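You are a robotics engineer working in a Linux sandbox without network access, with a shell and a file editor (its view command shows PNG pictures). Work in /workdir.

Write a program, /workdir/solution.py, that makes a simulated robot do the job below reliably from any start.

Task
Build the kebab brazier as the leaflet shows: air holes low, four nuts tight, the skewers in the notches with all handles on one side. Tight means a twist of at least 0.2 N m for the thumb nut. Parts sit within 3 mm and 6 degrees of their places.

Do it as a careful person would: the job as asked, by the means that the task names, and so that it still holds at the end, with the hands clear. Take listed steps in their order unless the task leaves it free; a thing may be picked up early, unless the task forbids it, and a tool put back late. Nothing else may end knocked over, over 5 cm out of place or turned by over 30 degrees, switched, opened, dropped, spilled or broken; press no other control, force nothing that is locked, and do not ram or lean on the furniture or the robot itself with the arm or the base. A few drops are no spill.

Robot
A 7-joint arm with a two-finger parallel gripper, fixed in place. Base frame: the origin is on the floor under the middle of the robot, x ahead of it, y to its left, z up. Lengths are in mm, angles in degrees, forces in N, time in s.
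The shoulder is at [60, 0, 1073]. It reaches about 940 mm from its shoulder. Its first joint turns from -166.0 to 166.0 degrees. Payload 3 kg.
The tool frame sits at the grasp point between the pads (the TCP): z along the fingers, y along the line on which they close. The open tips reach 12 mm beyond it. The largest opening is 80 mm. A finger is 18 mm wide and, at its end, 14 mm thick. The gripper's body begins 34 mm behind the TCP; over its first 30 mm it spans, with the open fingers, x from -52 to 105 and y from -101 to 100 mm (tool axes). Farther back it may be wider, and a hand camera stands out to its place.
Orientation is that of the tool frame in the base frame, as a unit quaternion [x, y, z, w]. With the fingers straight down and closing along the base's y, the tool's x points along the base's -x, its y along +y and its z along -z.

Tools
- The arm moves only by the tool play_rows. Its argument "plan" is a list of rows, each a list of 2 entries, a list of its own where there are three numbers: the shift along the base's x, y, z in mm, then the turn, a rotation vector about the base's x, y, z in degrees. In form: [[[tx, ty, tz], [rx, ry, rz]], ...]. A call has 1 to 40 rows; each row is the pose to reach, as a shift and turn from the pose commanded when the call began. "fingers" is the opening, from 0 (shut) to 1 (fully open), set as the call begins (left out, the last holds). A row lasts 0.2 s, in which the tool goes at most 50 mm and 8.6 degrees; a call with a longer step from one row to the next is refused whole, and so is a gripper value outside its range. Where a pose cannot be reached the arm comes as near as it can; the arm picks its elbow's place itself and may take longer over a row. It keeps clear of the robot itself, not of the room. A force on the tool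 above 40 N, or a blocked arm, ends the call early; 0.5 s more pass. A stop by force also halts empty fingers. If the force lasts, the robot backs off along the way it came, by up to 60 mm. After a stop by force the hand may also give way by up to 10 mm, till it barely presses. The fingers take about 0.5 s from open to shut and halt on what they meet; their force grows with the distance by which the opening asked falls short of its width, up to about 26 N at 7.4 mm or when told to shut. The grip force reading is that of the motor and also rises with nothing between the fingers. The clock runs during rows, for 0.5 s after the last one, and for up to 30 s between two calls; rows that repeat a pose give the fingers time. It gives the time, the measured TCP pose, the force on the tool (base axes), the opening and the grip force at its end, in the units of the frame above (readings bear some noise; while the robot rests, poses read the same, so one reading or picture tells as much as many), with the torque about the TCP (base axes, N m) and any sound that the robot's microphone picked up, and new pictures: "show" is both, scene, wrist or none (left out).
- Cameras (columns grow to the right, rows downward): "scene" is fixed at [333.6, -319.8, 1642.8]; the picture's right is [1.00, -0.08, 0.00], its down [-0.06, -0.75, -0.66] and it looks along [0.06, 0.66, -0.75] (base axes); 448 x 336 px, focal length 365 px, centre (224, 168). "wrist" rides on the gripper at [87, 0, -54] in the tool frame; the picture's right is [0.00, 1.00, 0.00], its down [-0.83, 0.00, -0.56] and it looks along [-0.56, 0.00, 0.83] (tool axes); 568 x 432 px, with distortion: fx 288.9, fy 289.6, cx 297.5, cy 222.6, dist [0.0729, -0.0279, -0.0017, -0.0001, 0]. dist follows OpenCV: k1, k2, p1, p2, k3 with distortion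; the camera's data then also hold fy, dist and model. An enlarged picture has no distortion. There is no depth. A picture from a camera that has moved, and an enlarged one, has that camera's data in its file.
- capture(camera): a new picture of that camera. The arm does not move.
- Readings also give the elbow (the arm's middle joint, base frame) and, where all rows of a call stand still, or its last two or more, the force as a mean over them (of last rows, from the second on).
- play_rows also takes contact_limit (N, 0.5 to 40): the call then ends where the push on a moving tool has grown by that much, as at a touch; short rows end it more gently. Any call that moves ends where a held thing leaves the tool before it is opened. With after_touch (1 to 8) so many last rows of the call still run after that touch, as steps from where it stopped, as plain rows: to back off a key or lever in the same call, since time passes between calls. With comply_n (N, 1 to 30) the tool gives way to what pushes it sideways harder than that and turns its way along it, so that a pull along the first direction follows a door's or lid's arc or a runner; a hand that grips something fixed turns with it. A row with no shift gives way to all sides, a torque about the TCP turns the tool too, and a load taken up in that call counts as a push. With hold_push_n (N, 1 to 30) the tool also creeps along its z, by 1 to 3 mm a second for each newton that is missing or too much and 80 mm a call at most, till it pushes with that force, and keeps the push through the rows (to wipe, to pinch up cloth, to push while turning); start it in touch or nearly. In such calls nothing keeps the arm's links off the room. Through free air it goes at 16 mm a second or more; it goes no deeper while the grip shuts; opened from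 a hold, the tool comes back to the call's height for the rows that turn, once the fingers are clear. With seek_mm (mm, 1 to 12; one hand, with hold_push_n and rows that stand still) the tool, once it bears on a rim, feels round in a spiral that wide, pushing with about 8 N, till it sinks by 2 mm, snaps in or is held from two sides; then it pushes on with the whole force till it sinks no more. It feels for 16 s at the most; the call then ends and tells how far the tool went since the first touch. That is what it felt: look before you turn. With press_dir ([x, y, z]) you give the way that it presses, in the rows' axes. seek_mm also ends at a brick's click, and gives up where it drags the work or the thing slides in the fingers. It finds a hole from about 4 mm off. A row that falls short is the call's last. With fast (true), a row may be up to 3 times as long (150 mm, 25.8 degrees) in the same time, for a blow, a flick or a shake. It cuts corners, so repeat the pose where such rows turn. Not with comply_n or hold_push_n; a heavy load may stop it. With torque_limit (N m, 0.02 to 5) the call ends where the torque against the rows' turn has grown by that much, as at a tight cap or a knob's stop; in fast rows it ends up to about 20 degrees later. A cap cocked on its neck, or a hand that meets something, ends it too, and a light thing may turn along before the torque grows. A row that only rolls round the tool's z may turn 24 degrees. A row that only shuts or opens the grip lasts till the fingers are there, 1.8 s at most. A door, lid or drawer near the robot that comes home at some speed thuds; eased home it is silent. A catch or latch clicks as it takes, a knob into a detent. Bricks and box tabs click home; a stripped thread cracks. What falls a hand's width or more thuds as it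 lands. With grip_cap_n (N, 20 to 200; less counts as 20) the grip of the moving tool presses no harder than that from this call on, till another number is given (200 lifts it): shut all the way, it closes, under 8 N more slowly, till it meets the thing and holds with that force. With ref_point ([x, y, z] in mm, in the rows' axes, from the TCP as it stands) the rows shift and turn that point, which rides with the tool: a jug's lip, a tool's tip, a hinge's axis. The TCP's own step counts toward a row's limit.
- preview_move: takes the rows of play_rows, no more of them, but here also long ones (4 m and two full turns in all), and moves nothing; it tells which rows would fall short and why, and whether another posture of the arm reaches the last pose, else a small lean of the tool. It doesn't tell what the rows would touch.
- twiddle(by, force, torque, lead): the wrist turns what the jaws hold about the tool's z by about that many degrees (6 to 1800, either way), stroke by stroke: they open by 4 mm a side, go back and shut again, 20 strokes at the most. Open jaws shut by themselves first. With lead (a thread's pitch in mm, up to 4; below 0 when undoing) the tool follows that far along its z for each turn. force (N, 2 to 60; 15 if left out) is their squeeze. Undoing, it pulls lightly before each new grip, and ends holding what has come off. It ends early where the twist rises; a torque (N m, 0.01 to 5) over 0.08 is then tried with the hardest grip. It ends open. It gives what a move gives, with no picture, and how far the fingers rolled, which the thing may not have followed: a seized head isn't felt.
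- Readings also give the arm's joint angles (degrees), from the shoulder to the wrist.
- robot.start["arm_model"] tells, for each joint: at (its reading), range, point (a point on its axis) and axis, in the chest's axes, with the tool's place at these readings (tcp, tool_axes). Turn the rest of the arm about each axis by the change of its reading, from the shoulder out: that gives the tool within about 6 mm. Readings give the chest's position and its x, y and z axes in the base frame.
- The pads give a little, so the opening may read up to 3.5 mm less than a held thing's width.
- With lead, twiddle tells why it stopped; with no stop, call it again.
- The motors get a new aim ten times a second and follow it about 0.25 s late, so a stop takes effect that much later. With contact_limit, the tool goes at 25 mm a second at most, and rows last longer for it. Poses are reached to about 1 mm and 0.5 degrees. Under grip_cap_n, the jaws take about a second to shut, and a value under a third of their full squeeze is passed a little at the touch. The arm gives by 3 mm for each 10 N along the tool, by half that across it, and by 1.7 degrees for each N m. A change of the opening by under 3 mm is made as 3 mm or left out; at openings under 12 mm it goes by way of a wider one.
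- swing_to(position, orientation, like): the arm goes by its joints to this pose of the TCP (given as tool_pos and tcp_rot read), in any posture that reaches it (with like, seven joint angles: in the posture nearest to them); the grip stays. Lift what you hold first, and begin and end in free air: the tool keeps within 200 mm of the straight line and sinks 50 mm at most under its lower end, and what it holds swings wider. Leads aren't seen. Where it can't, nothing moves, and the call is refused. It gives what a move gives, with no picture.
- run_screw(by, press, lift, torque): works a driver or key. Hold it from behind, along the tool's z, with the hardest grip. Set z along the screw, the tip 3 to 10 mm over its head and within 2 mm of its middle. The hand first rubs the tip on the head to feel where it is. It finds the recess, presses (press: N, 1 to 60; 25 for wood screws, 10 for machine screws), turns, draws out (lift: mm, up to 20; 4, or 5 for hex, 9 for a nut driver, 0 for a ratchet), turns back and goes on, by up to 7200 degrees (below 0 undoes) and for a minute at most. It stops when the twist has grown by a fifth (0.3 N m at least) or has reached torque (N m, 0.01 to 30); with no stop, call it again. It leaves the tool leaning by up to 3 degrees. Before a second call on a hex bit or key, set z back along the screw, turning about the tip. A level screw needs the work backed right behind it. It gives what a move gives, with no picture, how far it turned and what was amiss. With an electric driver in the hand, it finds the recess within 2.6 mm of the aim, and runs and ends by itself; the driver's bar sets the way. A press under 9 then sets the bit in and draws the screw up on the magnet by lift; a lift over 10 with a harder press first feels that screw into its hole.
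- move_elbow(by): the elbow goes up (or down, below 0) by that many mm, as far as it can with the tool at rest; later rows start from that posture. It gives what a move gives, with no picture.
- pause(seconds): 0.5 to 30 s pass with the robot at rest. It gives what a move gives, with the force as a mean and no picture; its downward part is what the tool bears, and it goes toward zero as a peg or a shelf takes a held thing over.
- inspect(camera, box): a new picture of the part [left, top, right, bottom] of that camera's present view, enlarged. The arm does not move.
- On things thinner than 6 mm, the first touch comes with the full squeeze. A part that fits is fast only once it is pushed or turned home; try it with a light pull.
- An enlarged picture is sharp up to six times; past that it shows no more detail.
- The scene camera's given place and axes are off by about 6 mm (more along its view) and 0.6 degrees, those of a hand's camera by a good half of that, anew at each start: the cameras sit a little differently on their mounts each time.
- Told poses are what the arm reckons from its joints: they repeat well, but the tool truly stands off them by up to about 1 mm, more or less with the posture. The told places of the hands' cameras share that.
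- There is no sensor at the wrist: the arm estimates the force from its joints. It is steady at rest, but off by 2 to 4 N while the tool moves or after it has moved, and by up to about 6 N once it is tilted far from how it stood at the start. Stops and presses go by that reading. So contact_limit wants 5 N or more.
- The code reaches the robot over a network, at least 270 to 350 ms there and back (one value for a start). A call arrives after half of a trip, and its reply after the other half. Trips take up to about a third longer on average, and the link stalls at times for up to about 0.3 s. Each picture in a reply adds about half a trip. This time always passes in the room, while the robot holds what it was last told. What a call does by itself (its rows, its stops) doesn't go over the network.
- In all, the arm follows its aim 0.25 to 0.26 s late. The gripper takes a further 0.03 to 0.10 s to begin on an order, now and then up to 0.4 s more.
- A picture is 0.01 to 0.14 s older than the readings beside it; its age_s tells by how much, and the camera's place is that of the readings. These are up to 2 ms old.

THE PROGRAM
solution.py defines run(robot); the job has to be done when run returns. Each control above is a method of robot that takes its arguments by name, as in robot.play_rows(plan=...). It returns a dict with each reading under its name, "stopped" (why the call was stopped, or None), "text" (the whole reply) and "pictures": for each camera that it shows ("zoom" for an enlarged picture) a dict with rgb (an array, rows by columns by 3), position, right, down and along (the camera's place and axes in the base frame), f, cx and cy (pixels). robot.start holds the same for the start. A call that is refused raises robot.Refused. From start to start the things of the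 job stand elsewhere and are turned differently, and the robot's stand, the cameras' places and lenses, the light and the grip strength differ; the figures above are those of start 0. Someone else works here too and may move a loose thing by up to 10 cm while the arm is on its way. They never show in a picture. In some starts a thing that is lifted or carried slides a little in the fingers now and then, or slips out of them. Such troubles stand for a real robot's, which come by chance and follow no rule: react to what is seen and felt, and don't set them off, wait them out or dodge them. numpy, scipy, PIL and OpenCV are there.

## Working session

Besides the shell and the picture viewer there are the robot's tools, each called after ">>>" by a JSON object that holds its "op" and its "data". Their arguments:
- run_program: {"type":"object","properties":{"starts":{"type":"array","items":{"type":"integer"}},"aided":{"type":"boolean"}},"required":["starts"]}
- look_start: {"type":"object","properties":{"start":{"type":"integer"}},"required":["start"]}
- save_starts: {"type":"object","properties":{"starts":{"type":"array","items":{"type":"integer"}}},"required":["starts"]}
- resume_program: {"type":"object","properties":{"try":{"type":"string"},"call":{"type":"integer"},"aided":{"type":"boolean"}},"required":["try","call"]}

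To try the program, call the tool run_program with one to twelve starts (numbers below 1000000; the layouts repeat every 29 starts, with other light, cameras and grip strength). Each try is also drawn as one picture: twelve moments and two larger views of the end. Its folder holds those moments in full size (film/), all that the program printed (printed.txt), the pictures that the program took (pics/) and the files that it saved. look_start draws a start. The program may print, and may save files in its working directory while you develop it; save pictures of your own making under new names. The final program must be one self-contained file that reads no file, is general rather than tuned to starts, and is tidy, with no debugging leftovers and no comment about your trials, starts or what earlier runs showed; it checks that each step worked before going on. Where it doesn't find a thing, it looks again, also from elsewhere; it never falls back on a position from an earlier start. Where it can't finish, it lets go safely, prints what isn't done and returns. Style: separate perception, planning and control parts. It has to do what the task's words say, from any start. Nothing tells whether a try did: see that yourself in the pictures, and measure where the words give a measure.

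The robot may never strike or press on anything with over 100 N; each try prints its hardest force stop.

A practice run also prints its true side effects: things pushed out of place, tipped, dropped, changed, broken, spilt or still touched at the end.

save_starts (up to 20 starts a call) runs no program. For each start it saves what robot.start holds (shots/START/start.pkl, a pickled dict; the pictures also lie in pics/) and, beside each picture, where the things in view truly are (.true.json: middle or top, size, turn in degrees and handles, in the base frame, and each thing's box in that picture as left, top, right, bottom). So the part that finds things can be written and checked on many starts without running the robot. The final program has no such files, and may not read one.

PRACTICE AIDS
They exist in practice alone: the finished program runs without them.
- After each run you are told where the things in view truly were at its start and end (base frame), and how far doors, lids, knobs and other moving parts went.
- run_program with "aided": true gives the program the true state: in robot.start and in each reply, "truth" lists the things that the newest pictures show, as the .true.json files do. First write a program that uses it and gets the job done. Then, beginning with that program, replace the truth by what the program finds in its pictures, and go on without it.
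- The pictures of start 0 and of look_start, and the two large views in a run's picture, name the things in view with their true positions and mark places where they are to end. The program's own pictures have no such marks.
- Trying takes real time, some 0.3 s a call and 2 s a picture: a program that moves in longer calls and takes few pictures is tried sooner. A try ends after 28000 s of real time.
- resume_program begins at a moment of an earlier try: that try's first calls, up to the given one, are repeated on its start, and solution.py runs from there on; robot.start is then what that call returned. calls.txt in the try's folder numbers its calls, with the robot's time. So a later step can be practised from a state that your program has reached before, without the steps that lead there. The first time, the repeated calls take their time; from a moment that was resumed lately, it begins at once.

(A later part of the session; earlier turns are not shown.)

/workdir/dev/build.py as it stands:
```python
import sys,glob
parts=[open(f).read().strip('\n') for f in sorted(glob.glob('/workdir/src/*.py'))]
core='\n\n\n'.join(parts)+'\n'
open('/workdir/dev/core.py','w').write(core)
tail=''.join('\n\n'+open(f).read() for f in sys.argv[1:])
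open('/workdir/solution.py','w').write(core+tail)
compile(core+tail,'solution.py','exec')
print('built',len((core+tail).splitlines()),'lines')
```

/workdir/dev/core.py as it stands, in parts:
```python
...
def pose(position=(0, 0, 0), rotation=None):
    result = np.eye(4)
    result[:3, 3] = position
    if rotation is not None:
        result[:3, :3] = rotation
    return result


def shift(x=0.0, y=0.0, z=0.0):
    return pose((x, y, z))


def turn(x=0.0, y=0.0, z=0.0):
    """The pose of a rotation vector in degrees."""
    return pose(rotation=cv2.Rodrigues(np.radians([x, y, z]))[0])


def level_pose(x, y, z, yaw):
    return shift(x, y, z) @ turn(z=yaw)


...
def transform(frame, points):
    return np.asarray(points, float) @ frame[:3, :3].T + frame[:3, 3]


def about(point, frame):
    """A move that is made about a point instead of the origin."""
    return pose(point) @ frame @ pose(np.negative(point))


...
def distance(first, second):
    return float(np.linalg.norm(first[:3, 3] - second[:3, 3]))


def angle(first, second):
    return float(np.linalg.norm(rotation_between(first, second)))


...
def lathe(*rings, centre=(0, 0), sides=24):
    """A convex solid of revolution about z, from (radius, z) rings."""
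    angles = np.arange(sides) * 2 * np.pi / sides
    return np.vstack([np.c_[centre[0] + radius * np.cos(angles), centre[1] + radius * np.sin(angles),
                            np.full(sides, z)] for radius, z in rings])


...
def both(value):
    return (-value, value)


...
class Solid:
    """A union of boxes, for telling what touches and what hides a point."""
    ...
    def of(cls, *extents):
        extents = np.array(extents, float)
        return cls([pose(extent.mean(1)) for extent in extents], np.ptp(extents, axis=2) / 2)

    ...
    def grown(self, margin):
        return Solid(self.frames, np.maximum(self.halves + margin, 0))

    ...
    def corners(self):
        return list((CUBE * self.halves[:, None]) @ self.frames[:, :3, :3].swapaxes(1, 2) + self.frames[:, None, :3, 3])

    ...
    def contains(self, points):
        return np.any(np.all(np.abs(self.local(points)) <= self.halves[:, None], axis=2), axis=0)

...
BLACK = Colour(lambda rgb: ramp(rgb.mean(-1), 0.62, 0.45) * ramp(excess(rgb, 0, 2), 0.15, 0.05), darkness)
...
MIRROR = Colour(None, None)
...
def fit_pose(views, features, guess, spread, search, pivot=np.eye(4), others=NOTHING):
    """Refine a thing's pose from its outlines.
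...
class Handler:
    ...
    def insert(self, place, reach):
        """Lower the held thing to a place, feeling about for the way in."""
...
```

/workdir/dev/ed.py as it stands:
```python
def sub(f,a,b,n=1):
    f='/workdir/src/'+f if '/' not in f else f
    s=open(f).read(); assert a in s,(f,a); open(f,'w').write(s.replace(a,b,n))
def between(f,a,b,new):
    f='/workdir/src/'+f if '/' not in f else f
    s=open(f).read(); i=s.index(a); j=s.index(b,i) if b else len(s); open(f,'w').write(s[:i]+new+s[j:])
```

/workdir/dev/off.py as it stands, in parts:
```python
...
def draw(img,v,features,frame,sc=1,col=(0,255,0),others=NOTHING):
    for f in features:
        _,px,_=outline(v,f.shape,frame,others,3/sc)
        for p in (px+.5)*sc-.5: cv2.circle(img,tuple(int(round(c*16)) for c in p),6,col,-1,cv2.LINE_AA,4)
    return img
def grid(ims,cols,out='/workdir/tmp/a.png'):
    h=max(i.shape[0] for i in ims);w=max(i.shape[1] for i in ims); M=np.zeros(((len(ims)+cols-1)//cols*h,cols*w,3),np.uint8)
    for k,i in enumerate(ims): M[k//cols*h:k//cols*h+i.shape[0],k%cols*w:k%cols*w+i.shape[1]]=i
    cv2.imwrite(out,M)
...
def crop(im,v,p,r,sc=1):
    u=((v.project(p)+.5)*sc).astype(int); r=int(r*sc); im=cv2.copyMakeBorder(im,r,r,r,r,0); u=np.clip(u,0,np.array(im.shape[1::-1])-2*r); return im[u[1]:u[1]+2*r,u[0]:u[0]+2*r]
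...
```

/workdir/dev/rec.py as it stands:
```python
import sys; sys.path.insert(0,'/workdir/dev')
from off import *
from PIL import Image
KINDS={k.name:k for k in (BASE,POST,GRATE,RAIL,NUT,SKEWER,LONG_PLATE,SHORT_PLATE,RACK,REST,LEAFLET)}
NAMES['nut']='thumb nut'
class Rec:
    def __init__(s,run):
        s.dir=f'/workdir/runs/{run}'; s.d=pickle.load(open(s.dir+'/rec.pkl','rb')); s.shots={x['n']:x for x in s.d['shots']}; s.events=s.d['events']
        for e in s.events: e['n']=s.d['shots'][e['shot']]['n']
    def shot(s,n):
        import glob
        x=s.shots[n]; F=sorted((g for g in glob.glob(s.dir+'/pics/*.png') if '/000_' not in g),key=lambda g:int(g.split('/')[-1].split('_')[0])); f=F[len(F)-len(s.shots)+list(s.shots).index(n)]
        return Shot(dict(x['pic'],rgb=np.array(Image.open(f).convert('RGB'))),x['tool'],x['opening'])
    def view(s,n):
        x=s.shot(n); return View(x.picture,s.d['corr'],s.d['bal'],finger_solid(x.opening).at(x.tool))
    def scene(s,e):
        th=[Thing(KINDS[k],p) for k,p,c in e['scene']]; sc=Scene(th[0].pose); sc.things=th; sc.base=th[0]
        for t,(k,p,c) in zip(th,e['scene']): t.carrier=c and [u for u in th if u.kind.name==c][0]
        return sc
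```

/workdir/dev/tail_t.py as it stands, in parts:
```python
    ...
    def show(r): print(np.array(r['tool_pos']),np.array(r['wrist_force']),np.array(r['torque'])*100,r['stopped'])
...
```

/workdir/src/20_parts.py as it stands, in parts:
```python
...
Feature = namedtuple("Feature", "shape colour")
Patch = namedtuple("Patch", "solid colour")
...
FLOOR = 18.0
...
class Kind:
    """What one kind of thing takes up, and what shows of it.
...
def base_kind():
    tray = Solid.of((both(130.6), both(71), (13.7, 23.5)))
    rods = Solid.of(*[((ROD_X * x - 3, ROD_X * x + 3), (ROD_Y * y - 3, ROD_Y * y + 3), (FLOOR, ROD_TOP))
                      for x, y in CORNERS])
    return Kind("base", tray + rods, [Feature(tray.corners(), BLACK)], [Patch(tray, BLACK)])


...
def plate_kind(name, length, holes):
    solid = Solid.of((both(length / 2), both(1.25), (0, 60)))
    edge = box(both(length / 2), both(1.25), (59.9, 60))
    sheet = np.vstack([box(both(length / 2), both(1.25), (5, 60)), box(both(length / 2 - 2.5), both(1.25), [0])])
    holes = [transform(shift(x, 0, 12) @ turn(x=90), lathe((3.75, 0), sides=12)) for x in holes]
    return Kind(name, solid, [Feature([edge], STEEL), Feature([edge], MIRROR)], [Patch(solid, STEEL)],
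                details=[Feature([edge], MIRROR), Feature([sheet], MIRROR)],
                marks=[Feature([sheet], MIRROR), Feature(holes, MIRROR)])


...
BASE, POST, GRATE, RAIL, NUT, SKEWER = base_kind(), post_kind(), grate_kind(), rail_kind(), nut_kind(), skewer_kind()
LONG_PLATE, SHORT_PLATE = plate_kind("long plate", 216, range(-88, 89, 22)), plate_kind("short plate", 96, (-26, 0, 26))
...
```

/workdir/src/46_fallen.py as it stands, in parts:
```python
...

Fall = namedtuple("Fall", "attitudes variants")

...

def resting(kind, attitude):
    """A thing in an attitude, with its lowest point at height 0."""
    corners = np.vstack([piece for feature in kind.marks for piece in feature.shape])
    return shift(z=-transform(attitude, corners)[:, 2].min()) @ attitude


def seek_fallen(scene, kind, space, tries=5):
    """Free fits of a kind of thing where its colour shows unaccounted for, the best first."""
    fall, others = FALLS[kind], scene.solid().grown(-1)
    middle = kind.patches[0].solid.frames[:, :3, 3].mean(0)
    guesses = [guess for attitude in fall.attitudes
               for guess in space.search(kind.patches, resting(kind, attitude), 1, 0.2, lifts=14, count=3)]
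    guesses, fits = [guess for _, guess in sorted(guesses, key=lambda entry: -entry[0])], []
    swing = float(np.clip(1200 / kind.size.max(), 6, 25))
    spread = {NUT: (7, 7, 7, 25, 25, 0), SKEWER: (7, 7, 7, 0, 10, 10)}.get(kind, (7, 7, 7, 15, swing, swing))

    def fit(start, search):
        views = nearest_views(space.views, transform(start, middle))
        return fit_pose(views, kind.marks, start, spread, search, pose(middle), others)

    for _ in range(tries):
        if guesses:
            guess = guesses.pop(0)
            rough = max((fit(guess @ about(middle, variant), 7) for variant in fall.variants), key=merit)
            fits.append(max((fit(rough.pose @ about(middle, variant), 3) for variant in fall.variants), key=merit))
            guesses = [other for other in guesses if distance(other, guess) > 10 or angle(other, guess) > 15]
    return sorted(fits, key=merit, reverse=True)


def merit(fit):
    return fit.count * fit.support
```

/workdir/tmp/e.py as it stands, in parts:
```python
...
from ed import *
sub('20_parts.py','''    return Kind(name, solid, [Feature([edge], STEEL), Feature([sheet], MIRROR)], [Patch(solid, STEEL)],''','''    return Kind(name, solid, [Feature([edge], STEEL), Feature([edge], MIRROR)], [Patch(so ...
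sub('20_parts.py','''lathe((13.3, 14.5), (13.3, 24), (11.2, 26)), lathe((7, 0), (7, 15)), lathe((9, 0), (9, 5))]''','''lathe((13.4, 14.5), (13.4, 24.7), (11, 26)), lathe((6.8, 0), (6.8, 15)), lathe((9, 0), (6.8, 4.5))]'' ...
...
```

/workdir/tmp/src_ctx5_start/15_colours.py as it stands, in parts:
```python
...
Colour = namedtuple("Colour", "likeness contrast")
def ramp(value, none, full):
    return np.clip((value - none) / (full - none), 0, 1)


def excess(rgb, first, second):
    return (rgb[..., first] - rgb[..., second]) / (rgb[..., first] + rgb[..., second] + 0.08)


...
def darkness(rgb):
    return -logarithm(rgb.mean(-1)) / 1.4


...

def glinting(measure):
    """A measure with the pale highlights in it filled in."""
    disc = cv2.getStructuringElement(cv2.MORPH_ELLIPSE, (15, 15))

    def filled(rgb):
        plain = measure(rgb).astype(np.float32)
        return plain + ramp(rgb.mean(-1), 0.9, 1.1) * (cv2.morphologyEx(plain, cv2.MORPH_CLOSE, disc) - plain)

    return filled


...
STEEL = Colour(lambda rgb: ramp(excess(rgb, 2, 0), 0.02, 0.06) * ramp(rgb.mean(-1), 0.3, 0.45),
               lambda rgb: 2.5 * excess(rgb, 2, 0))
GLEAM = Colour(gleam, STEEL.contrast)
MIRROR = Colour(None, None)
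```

View /workdir/tmp/b.png

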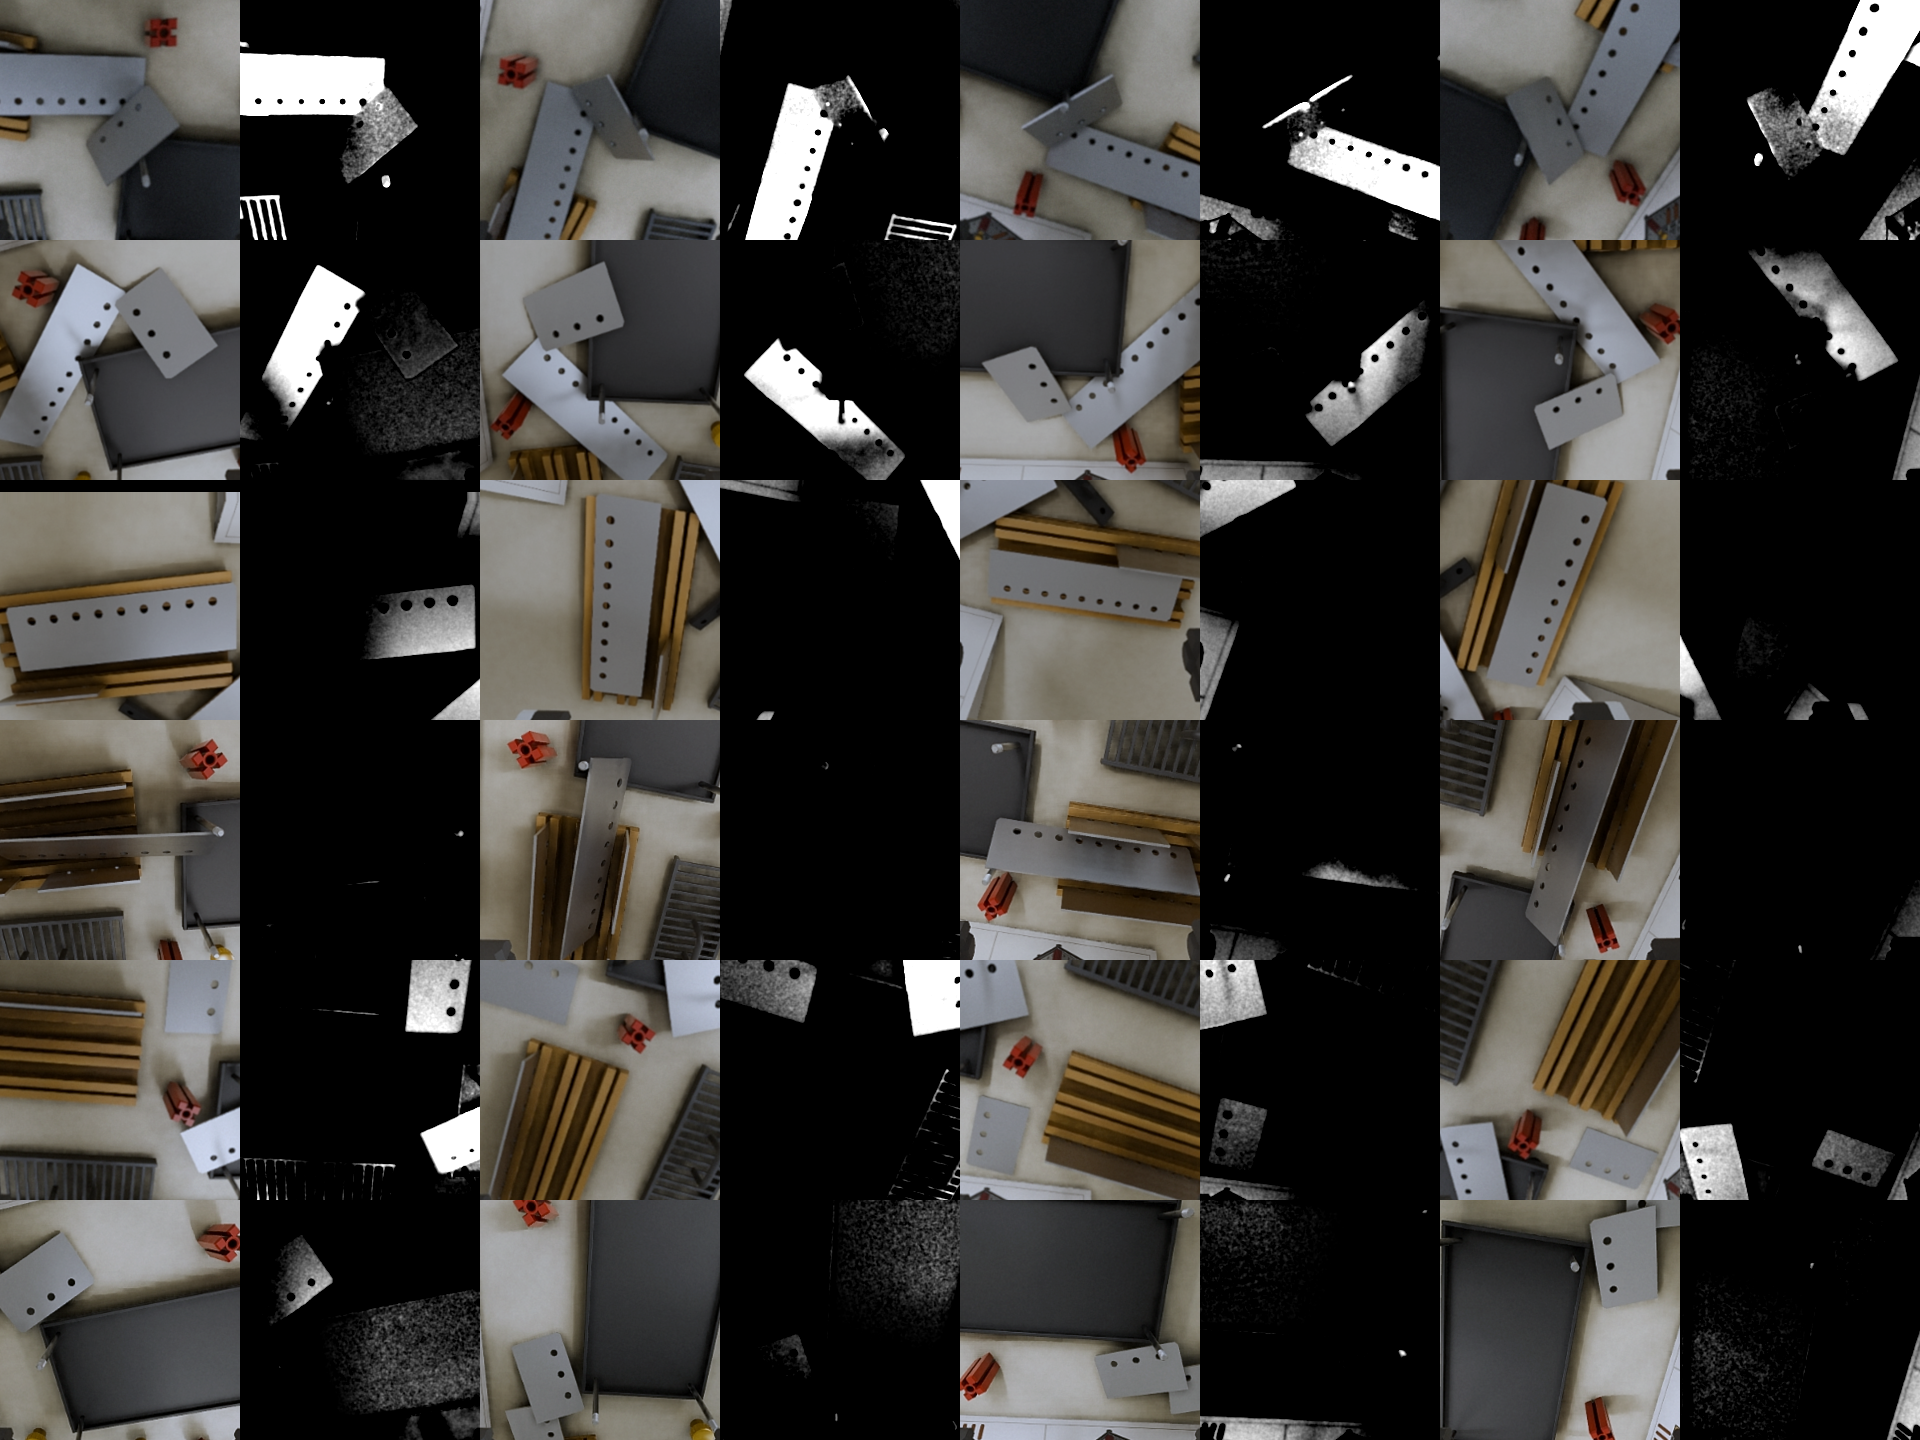

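```bash
cd /workdir; python3 - <<'E'
import sys; sys.path.insert(0,'dev')
from ed import *
sub('15_colours.py','''def glinting(''','''def dots(rgb):
    """Likeness to a small spot that differs from what lies round it on every side."""
    strokes = [np.ones((1, 15), np.uint8), np.ones((15, 1), np.uint8), np.eye(11, dtype=np.uint8),
               np.eye(11, dtype=np.uint8)[::-1]]
    spots = [np.min([cv2.morphologyEx(image, hat, stroke) for stroke in strokes], axis=0)
             for image in (darkness(rgb), 1.5 * excess(rgb, 0, 2)) for hat in (cv2.MORPH_TOPHAT, cv2.MORPH_BLACKHAT)]
    return ramp(np.max(spots, axis=0), 0.015, 0.07)


def glinting(''')
sub('15_colours.py','MIRROR = Colour(None, None)','HOLE = Colour(dots, None)\nMIRROR = Colour(None, None)')
sub('20_parts.py','''    holes = [transform(''','''    row = Solid.of(*[((x - 3.5, x + 3.5), both(3.5), (8.5, 15.5)) for x in holes])
    holes = [transform(''')
sub('20_parts.py','[Patch(solid, STEEL)]','[Patch(row, HOLE)]')
between('46_fallen.py','Fall = namedtuple','def resting','''Fall = namedtuple("Fall", "attitudes variants likenesses")


def leanings(rolls, pitches):
    return [turn(y=pitch) @ turn(x=roll) for roll, pitch in product(rolls, pitches)]


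def slides(*lengths):
    return [shift(length) for length in lengths]


FLIP = leanings((0, 180), [0])
ROLLS = leanings(range(0, 360, 15), [0])
RAIL_ROLLS = leanings((0, 45, -45, 90, -90, 126, -126), [0])
NUT_TURNS = FLIP + [turn(z=yaw) @ turn(y=80) for yaw in range(0, 360, 45)]
POST_TURNS = [turn(z=roll) for roll in (0, 30, 60)]
FALLS = {POST: Fall(leanings([0], (0, 40, 70, 90)), POST_TURNS, POST_TURNS),
         LONG_PLATE: Fall(leanings([90], range(0, 41, 5)), ROLLS, slides(0, 22, -22, 44, -44)),
         SHORT_PLATE: Fall(leanings([90], range(0, 91, 15)), ROLLS, slides(0, 26, -26)),
         GRATE: Fall(leanings((0, 20, 40), (0, 12, -12, 25, -25)), slides(0), slides(0, 12, -12)),
         RAIL: Fall(leanings([0], (0, 7, 15, 25, 40)), RAIL_ROLLS, RAIL_ROLLS + slides(12, -12, 38, -38)),
         NUT: Fall(FLIP, NUT_TURNS, NUT_TURNS),
         SKEWER: Fall(leanings([0], (0, 15, 35, 60)), leanings([0], (0, 180)), leanings([0], (0, 5, -5, 10, -10)))}


''')
between('46_fallen.py','    for _ in range(tries)','def merit','''    for _ in range(tries):
        if guesses and not any(each.support > 0.75 for each in fits):
            guess = guesses.pop(0)
            rough = max((fit(guess @ about(middle, variant), 7) for variant in fall.variants), key=merit)
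            fits.append(max((fit(rough.pose @ about(middle, variant), 4) for variant in fall.likenesses), key=merit))
            guesses = [other for other in guesses if distance(other, guess) > 10 or angle(other, guess) > 15]
    return sorted(fits, key=merit, reverse=True)


''')
E
python3 dev/build.py; rm tmp/fall*.pkl;  python3 tmp/f1.py "long plate,short plate"
```

```text
built 1999 lines
0 0 long plate 2.6s ['575/700'] tilt 89 (array([-0.2,  0.9,  0.1]), 89)
0 1 short plate 1.4s ['71/73', '63/87'] tilt 173 (array([ -48.3, -146.8,  -36.4]), 42)
0 4 short plate 3.7s ['144/214', '146/326', '77/171'] tilt 168 (array([-72.7,  28.8, -10.3]), 90)
0 5 long plate 2.6s ['549/694'] tilt 97 (array([0.2, 0.9, 1. ]), 96)
1 0 long plate 2.4s ['557/630'] tilt 66 (array([-0.3,  0.3,  0.4]), 68)
1 1 short plate 1.4s ['283/343'] tilt 99 (array([0.5, 1.2, 1.6]), 98)
1 4 long plate 2.4s ['447/456'] tilt 91 (array([-0. ,  0.6,  1.2]), 90)
8 0 long plate 2.7s ['574/638'] tilt 32 (array([ 1.4, -0.4,  1.4]), 32)
8 1 short plate 1.1s ['206/217'] tilt 86 (array([ 0.5, -0.2,  0.8]), 86)
8 4 short plate 1.2s ['251/299'] tilt 107 (array([-1.4, -2.5,  5.2]), 118)
8 5 long plate 8.1s ['443/596', '440/591', '375/691'] tilt 93 (array([ 0.3, -1. ,  1.4]), 91)
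10 0 long plate 3.0s ['612/732'] tilt 90 (array([ 1.5, -0.1,  0.8]), 90)
10 1 short plate 1.9s ['235/271', '139/262'] tilt 91 (array([ 1.3, -0.7,  1.1]), 89)
10 4 short plate 1.3s ['302/343'] tilt 87 (array([ 1.3, -1.1,  1.3]), 90)
10 5 long plate 2.6s ['440/532'] tilt 88 (array([ 1.3,  0.2, -0.3]), 90)
13 0 long plate 2.5s ['420/521'] tilt 90 (array([ 0.7, -0.5,  1.6]), 90)
13 1 short plate 1.2s ['256/283'] tilt 84 (array([-0.1, -0.6,  1.4]), 82)
13 4 long plate 5.6s ['145/423', '106/281', '81/175'] tilt 31 (array([ 128.2, -116.2,   24.4]), 83)
16 0 long plate 2.7s ['390/466'] tilt 91 (array([-0.3, -0.2, -0.1]), 90)
16 1 short plate 1.3s ['305/341'] tilt 90 (array([ 0.3, -0.2,  0.5]), 88)
16 4 short plate 1.3s ['309/337'] tilt 92 (array([-0.5,  0.2,  0.6]), 91)
16 5 long plate 7.1s ['452/612', '436/619', '423/616'] tilt 119 (array([-0.2, -0.1,  0.4]), 118)
```

```bash
cd /workdir; python3 tmp/f1.py "post,nut"
```

```text
0 2 post 0.8s ['185/229', '181/246', '179/245'] tilt 90 (array([0.2, 0.5, 0.2]), 90)
0 6 nut 0.7s ['88/113'] tilt 174 None
0 7 post 0.4s ['191/234'] tilt 57 (array([0.4, 1. , 0.9]), 57)
0 10 post 0.4s ['194/247'] tilt 90 (array([-0.3, -0.4,  1.5]), 90)
0 12 nut 0.6s ['109/145'] tilt 70 None
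1 2 post 0.4s ['176/222'] tilt 89 (array([0.1, 0.7, 0.2]), 90)
1 5 nut 0.9s ['82/108', '79/115'] tilt 5 None
1 8 post 0.4s ['198/228'] tilt 76 (array([0.1, 0.2, 0.6]), 77)
8 2 post 0.5s ['181/229'] tilt 84 (array([ 1.3, -1.5,  0.6]), 83)
8 6 nut 1.9s ['73/112', '67/95', '72/112'] tilt 179 None
8 7 post 0.7s ['179/237', '176/237', '175/237'] tilt 89 (array([ 1.2, -0.9,  1.5]), 90)
8 8 nut 0.6s ['84/111'] tilt 178 None
8 11 post 0.4s ['204/250'] tilt 83 (array([ 1.5, -0.6,  1.2]), 83)
8 12 nut 0.5s ['111/127'] tilt 77 None
10 2 post 0.4s ['216/249'] tilt 90 (array([ 1.2, -0.2, -0. ]), 90)
10 6 nut 0.9s ['95/123', '93/125'] tilt 77 None
10 7 post 0.5s ['157/197'] tilt 90 (array([ 1.9, -0.2,  1.4]), 90)
10 8 nut 2.0s ['76/110', '75/109', '74/109'] tilt 2 None
10 11 post 0.4s ['190/242'] tilt 89 (array([ 1.3, -0.2,  0.2]), 90)
10 13 nut 0.6s ['58/74'] tilt 11 None
13 2 post 0.4s ['192/244'] tilt 90 (array([ 0. , -0.7,  0.4]), 90)
13 5 nut 2.0s ['93/126', '92/126', '88/125'] tilt 92 None
13 6 post 0.4s ['174/214'] tilt 93 (array([0.4, 0. , 0.4]), 95)
13 7 nut 1.1s ['82/105', '85/115', '84/115'] tilt 5 None
13 11 nut 0.5s ['100/125'] tilt 82 None
16 2 post 0.3s ['173/229'] tilt 89 (array([0.1, 0.1, 0. ]), 90)
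16 6 post 0.3s ['92/105'] tilt 0 (array([0. , 0.5, 0. ]), 0)
16 7 nut 0.5s ['90/117'] tilt 179 None
16 10 post 0.3s ['190/223'] tilt 90 (array([ 0.3, -0.7,  0.5]), 90)
```

View /workdir/tmp/a.png

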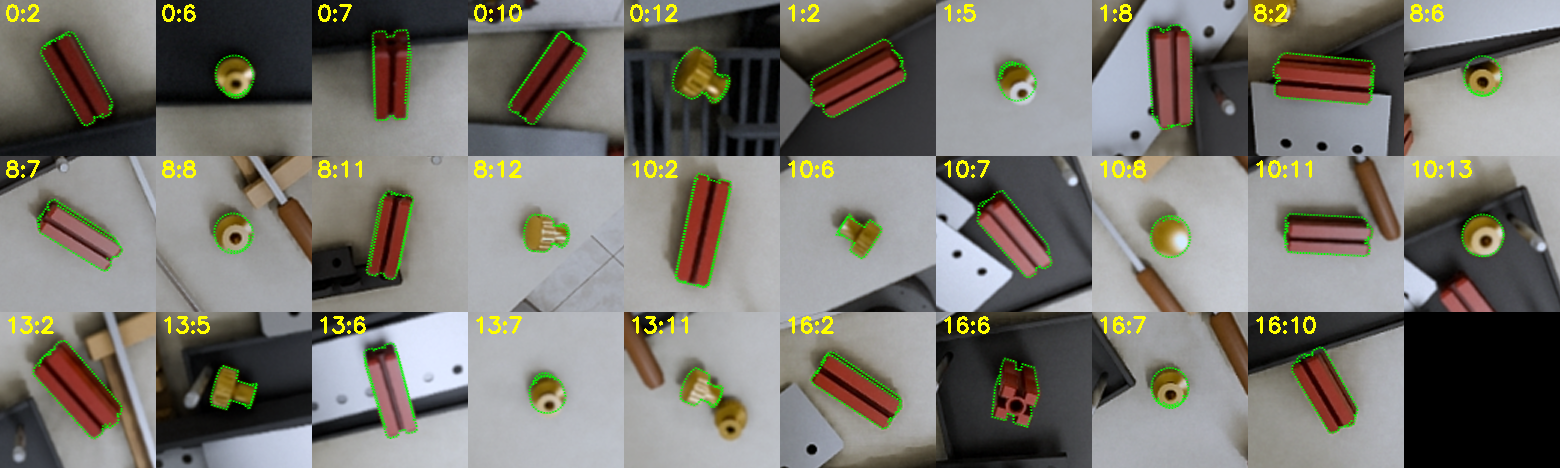

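```bash
cd /workdir; python3 - <<'E'
import sys; sys.path.insert(0,'dev')
from ed import *
sub('20_parts.py','''    return Kind("base", tray + rods, [Feature(tray.corners(), BLACK)], [Patch(tray, BLACK)])''','''    rims = Solid.of(*[extent for side in (-1, 1) for extent in (
        (both(130.6), (side * 67.5, side * 71)[::side], (0, 23.5)), ((side * 127, side * 130.6)[::side], both(71), (0, 23.5)))])
    floor = Solid.of((both(130.6), both(71), (8, FLOOR)))
    return Kind("base", floor + rims + rods, [Feature(tray.corners(), BLACK)], [Patch(tray, BLACK)])''')
sub('46_fallen.py','''        return fit_pose(views, kind.marks, start, spread, search, pose(middle), others)
''','''        found = fit_pose(views, kind.marks, start, spread, search, pose(middle), others)
        skin = transform(found.pose, kind.skin)
        sunk = (skin[:, 2] < scene.table - 6) | others.grown(-2).contains(skin)
        return found if sunk.mean() < 0.1 else found._replace(count=0)
''')
sub('46_fallen.py','not any(each.support > 0.75 for each in fits)','not any(each.support > 0.75 and each.count > kind.size.max() for each in fits)')
E
python3 dev/build.py; python3 tmp/f1.py "nut" | cut -c1-80; python3 tmp/f1.py "rail,grate,skewer"
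```

```text
built 2005 lines
0 6 nut 0.7s ['96/123'] tilt 174 None
0 12 nut 0.6s ['109/145'] tilt 70 None
1 5 nut 1.8s ['82/114', '80/115', '79/115'] tilt 179 None
8 6 nut 2.0s ['75/112', '73/109', '72/112'] tilt 178 None
8 8 nut 0.5s ['84/111'] tilt 178 None
8 12 nut 0.5s ['111/127'] tilt 77 None
10 6 nut 0.9s ['95/123', '93/125'] tilt 77 None
10 8 nut 2.0s ['76/110', '75/109', '74/109'] tilt 2 None
10 13 nut 1.6s ['93/121', '90/121', '83/118'] tilt 179 None
13 5 nut 2.0s ['99/132', '97/132', '96/132'] tilt 94 None
13 7 nut 2.0s ['87/114', '86/115', '86/116'] tilt 178 None
13 11 nut 0.5s ['101/125'] tilt 82 None
16 7 nut 0.6s ['90/117'] tilt 179 None
0 3 rail 4.8s ['366/582', '364/581', '362/581'] tilt 89 (array([0.2, 0.9, 0. ]), 82)
0 8 skewer 1.2s ['305/430', '296/428', '292/435'] tilt 179 (array([ 0.9, -0.2,  2.3]), 50)
0 9 grate 5.0s ['655/2674', '592/2366', '598/2497'] tilt 9 (array([-69.3,  13.2,  -3.1]), 3)
0 11 rail 2.7s ['405/534'] tilt 18 (array([ 1.7,  0.1, -0.3]), 0)
0 13 skewer 0.5s ['422/490'] tilt 177 (array([0.9, 1.8, 1.4]), 2)
1 3 rail 1.3s ['436/561'] tilt 41 (array([ 0. ,  1. , -0.4]), 41)
1 6 skewer 0.5s ['443/481'] tilt 180 (array([0.3, 1.5, 1.6]), 90)
1 7 grate 4.4s ['1932/2718', '966/2434', '896/2332'] tilt 13 (array([-18.6,  30.6,  -1.8]), 13)
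1 9 rail 1.2s ['432/569'] tilt 91 (array([0.3, 0.5, 0. ]), 90)
1 10 skewer 0.4s ['423/495'] tilt 1 (array([0.7, 1.1, 0.5]), 15)
8 3 rail 3.9s ['187/468', '203/562', '174/522'] tilt 157 (array([ 1.3,  1.4, -8. ]), 21)
8 9 skewer 0.5s ['395/489'] tilt 2 (array([ 0.8, -0.6,  1.7]), 2)
8 10 grate 4.5s ['698/2322', '641/2460', '451/1762'] tilt 24 (array([-13. ,  46.1,   6.6]), 9)
8 13 skewer 0.5s ['367/454'] tilt 178 (array([ 0.7,  0.2, -0.5]), 45)
10 3 rail 4.2s ['285/550', '282/550', '267/505'] tilt 4 (array([0.9, 0.6, 0.2]), 4)
10 9 skewer 0.5s ['375/459'] tilt 8 (array([ 1.1, -0.9, -0.2]), 17)
10 10 grate 4.0s ['573/2368', '491/1988', '483/1991'] tilt 45 (array([-21.8,  84. ,  30.5]), 6)
10 12 rail 1.3s ['411/529'] tilt 9 (array([ 0.1, -0.6,  0.3]), 0)
10 14 skewer 0.4s ['413/513'] tilt 5 (array([1.3, 0.5, 0.5]), 6)
13 3 rail 4.2s ['283/528', '307/636', '291/633'] tilt 13 (array([-0.5, -1.6,  0.7]), 10)
13 8 skewer 0.5s ['438/497'] tilt 178 (array([ 1. , -0.5, -0.1]), 90)
13 9 grate 4.8s ['1960/2939', '1301/2989', '1282/2991'] tilt 27 (array([-7.8,  6.2, -5.6]), 28)
13 10 rail 1.2s ['417/434'] tilt 4 (array([ 0.5, -0.8, -0. ]), 0)
13 12 skewer 0.4s ['349/415'] tilt 180 (array([ 0.9, -0.3,  1.9]), 93)
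16 3 rail 3.7s ['328/568', '287/437', '282/446'] tilt 22 (array([-60.7,  70. ,  -4.5]), 4)
16 8 skewer 0.7s ['389/455', '293/466'] tilt 179 (array([-0.2,  0.8,  1.4]), 73)
16 9 grate 2.1s ['2195/2595'] tilt 10 (array([ 9.6, -6.2,  2. ]), 10)
16 11 rail 1.8s ['547/566'] tilt 18 (array([-2. , -1.4,  0.2]), 0)
16 12 skewer 0.5s ['317/408'] tilt 6 (array([-2.2,  1.7, -9.4]), 180)
```

View /workdir/tmp/a.png

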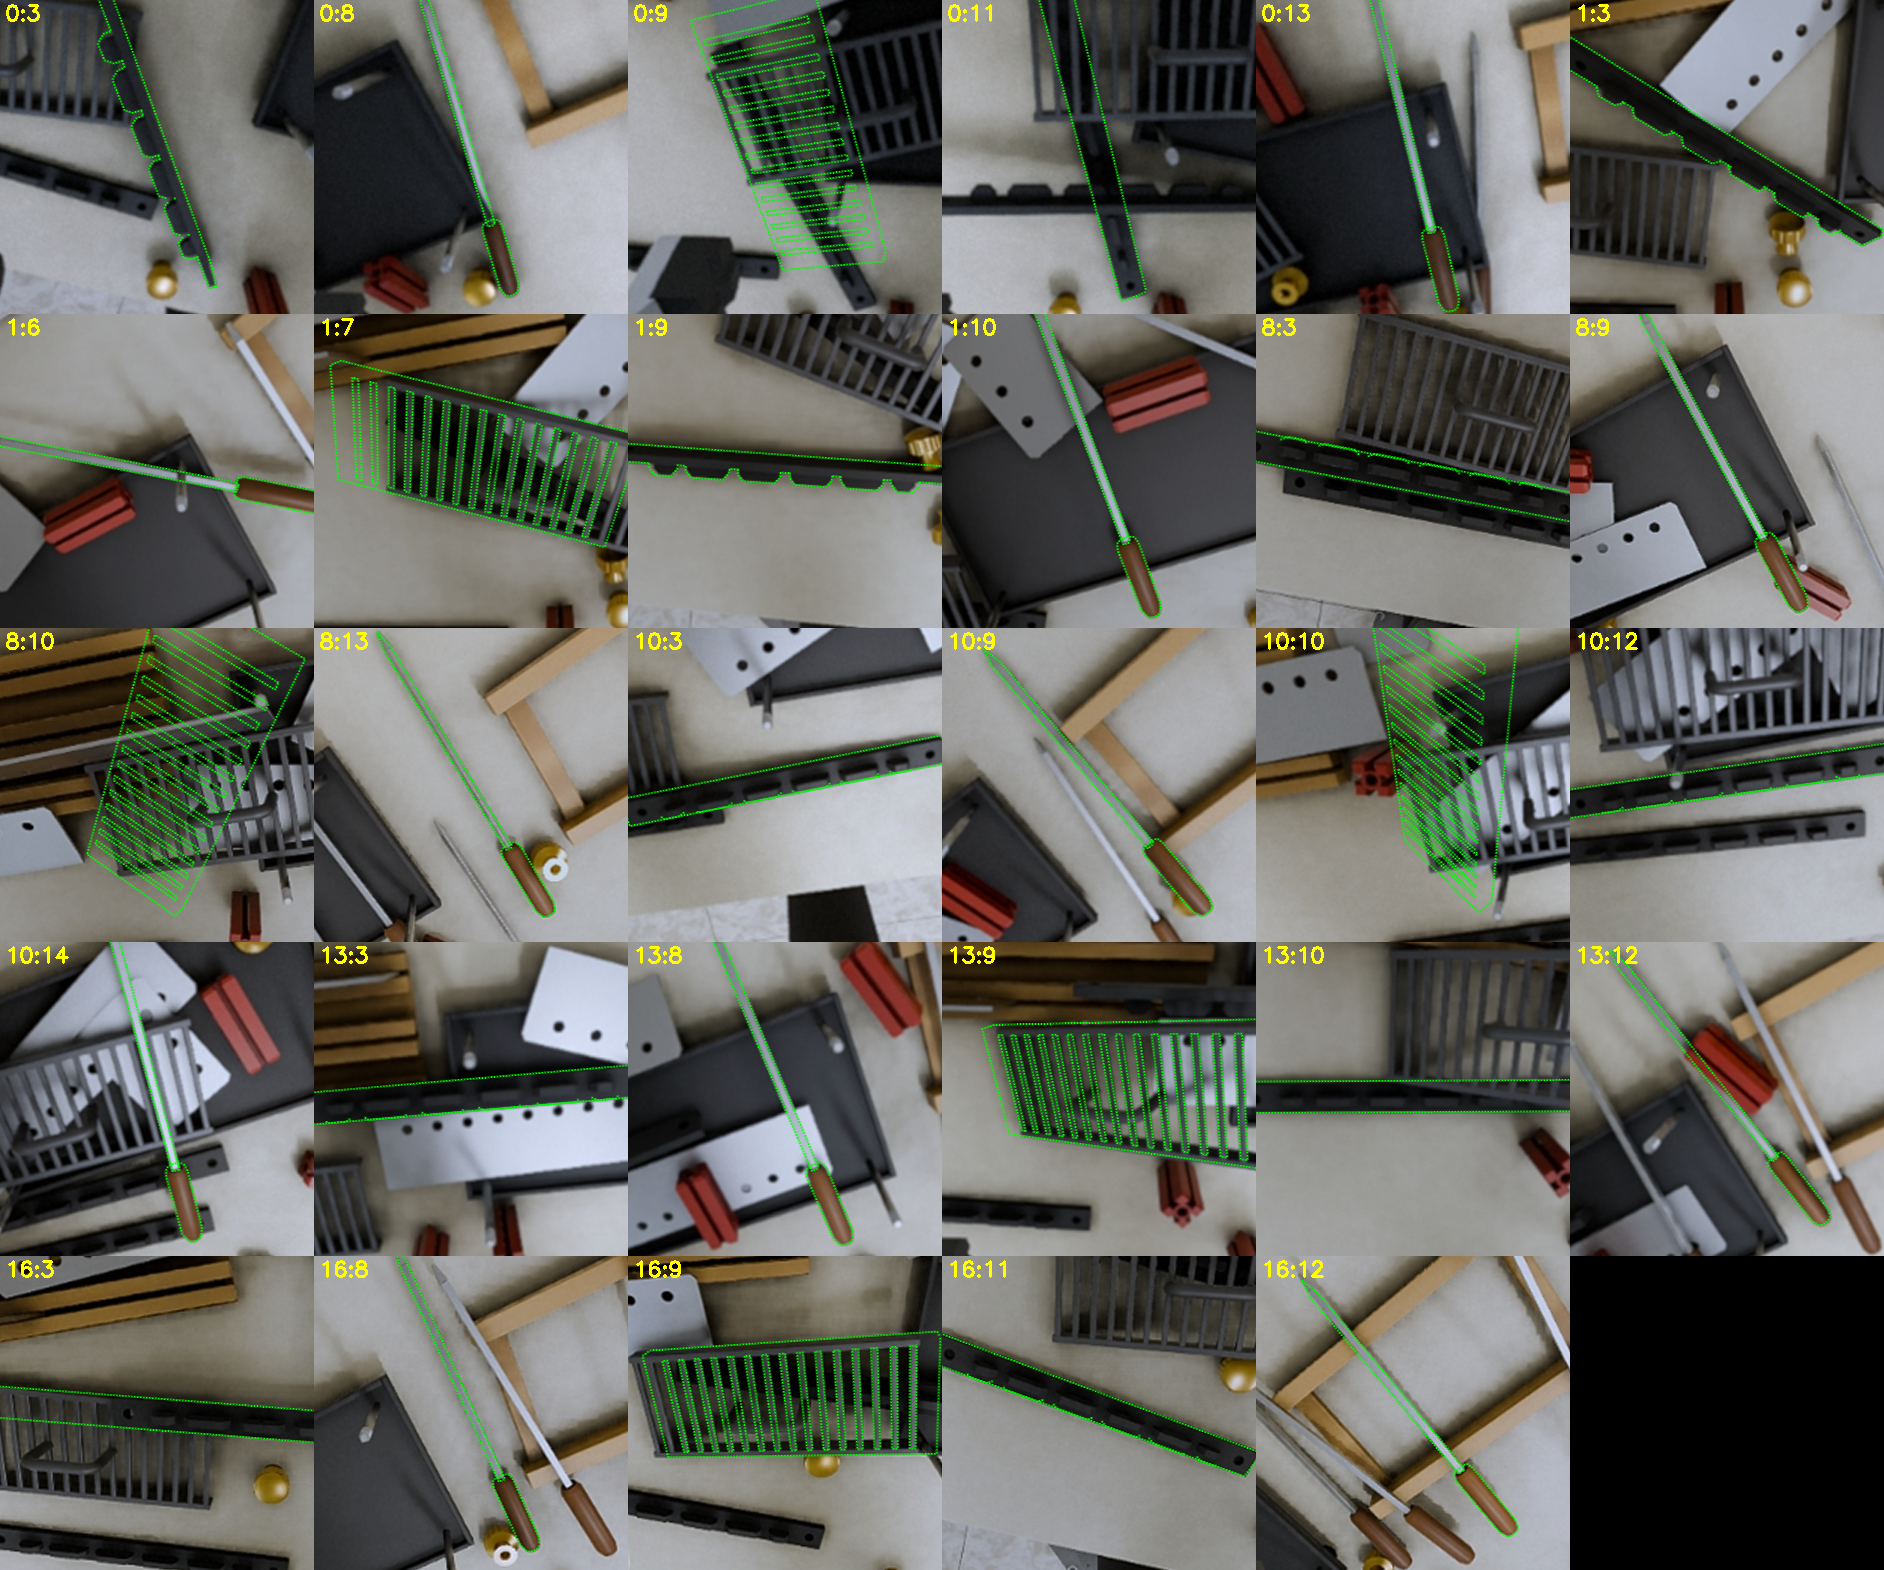

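```bash
cd /workdir; grep -n -A9 "PLAN.*grate" runs/027_start18/out.txt | cut -c1-140 | head -12;  grep -n -A9 "PLAN.*grate" runs/027_start0/out.txt | cut -c1-140 | head -12; cat > tmp/g5.py <<'E'
import sys; sys.path.insert(0,'/workdir/dev')
from rec import *
def tube(a,b,r=4):
    a,b=np.array(a,float),np.array(b,float); d=b-a
    return transform(pose(a)@turn(y=np.degrees(np.arctan2(d[0],d[2]))),lathe((r,0),(r,np.linalg.norm(d)),sides=8))
H=[Feature([tube((-31,0,10),(-22,0,47)),tube((31,0,10),(22,0,47)),tube((-22,0,47),(22,0,47))],MIRROR)]
ims=[]
for run in ('027_start0','027_start18'):
    R=Rec(run); E=[e for e in R.events if e['kind']=='grate' and e['what']=='standing'][:2]
    for e in E:
        v=R.view(e['n']); T=[t for t in R.shots[e['n']]['truth'] if t['name']=='coal grate'][0]; p=e['fit'][0].copy(); p[:2,3]=T['centre'][:2]
        im=show(v,1.6,260); draw(im,v,H+GRATE.features,p,1.6); ims.append(im)
R=Rec('028_start16'); d=R.d['drops'][3]
for n in d['shots'][:2]:
    v=R.view(n); T=[t for t in R.shots[n]['truth'] if t['name']=='coal grate'][0]; p=level_pose(*T['centre'][:2],740,T['yaw']); print(T)
    im=show(v,4,260); draw(im,v,H+GRATE.marks,p,4); ims.append(crop(im,v,np.array(T['centre']),86,4))
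grid(ims,2)
E
python3 tmp/g5.py
```

```text
116: 499 PLAN #274 grate [-300.  -85.    0.] -> base [ 0.  0. 18.] (x0 z47 y0 r0 p0) cost 0 open 28.0 21.0
117- 505   see #277 grate 129/143 [1.1 0.2 0.  0.1] ERR [ 9.1 -9.2 -0.3] yaw 0.3 tilt 0/0
118- 508   see #279 grate 154/165 [-0.3 -0.2  0.  -0.1] ERR [ 9.5 -9.3 -0.3] yaw 0.3 tilt 0/0
119- 513   grasped 7.8
120- 521   base #287 0/0 [0. 0. 0.]
121- 523   held #289 1086/1296 [-1.3  0.1 -0.4 -0.2  0.3  0.1] ERR [ 8.1 -8.   0.2] yaw 0.1 tilt 0/0
122- 532   lower 6 gap 0.4 F [-0.4 -0.1  3.2] o 7.8 
123- 536   inspect ERR [  8.4  -8.9 -91.3] yaw 0.1 tilt 0/0
124- 536   see #294 grate 982/1084 [-0.1  0.2  0.   0.1] ERR [ 8.4 -8.7 -0.3] yaw 0.2 tilt 0/0
125- 536 PLAN #294 rail [-329. -157.    0.] -> base [ 0. 55. 80.] (x0 z20 y0 r0 p0) cost 2 open 26.0 19.0
89: 378 PLAN #207 grate [-316.  -74.    0.] -> base [-0.  0. 18.] (x0 z47 y0 r0 p0) cost 0 open 28.0 21.0
90- 384   see #210 grate 111/140 [-0.4  0.6  0.  -0.1] ERR [ 1.4 -0.4 -0.9] yaw 0.0 tilt 0/0
91- 386   see #212 grate 117/162 [1.2 0.3 0.  0. ] ERR [ 0.2  0.  -0.9] yaw 0.1 tilt 0/0
92- 392   grasped 7.6
93- 399   base #220 0/0 [0. 0. 0.]
94- 401   held #222 1042/1311 [-0.6 -0.  -1.3  0.2  0.   0. ] ERR [-0.7  0.7  1. ] yaw 0.2 tilt 0/0
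95- 410   lower 6 gap 1.2 F [ 2.2  1.1 -0.9] o 7.6 stopped in row 16: the force o
96- 414   inspect ERR [ -0.3   0.2 -90.9] yaw 0.1 tilt 0/0
97- 414   see #227 grate 953/1092 [-1.   0.3  0.   0.1] ERR [-0.7  1.1 -0.9] yaw 0.2 tilt 0/0
98- 414 PLAN #227 rail [-302. -163.    0.] -> base [-0. 55. 80.] (x0 z20 y0 r0 p0) cost 2 open 26.0 19.0
{'name': 'coal grate', 'centre': [215.0, 608.0, 766.0], 'size': [200.0, 84.0, 51.0], 'yaw': -50.0, 'tilt': 0, 'foot_top_z': [740.0, 791.0]}
{'name': 'coal grate', 'centre': [215.0, 608.0, 766.0], 'size': [200.0, 84.0, 51.0], 'yaw': -50.0, 'tilt': 0, 'foot_top_z': [740.0, 791.0]}
```

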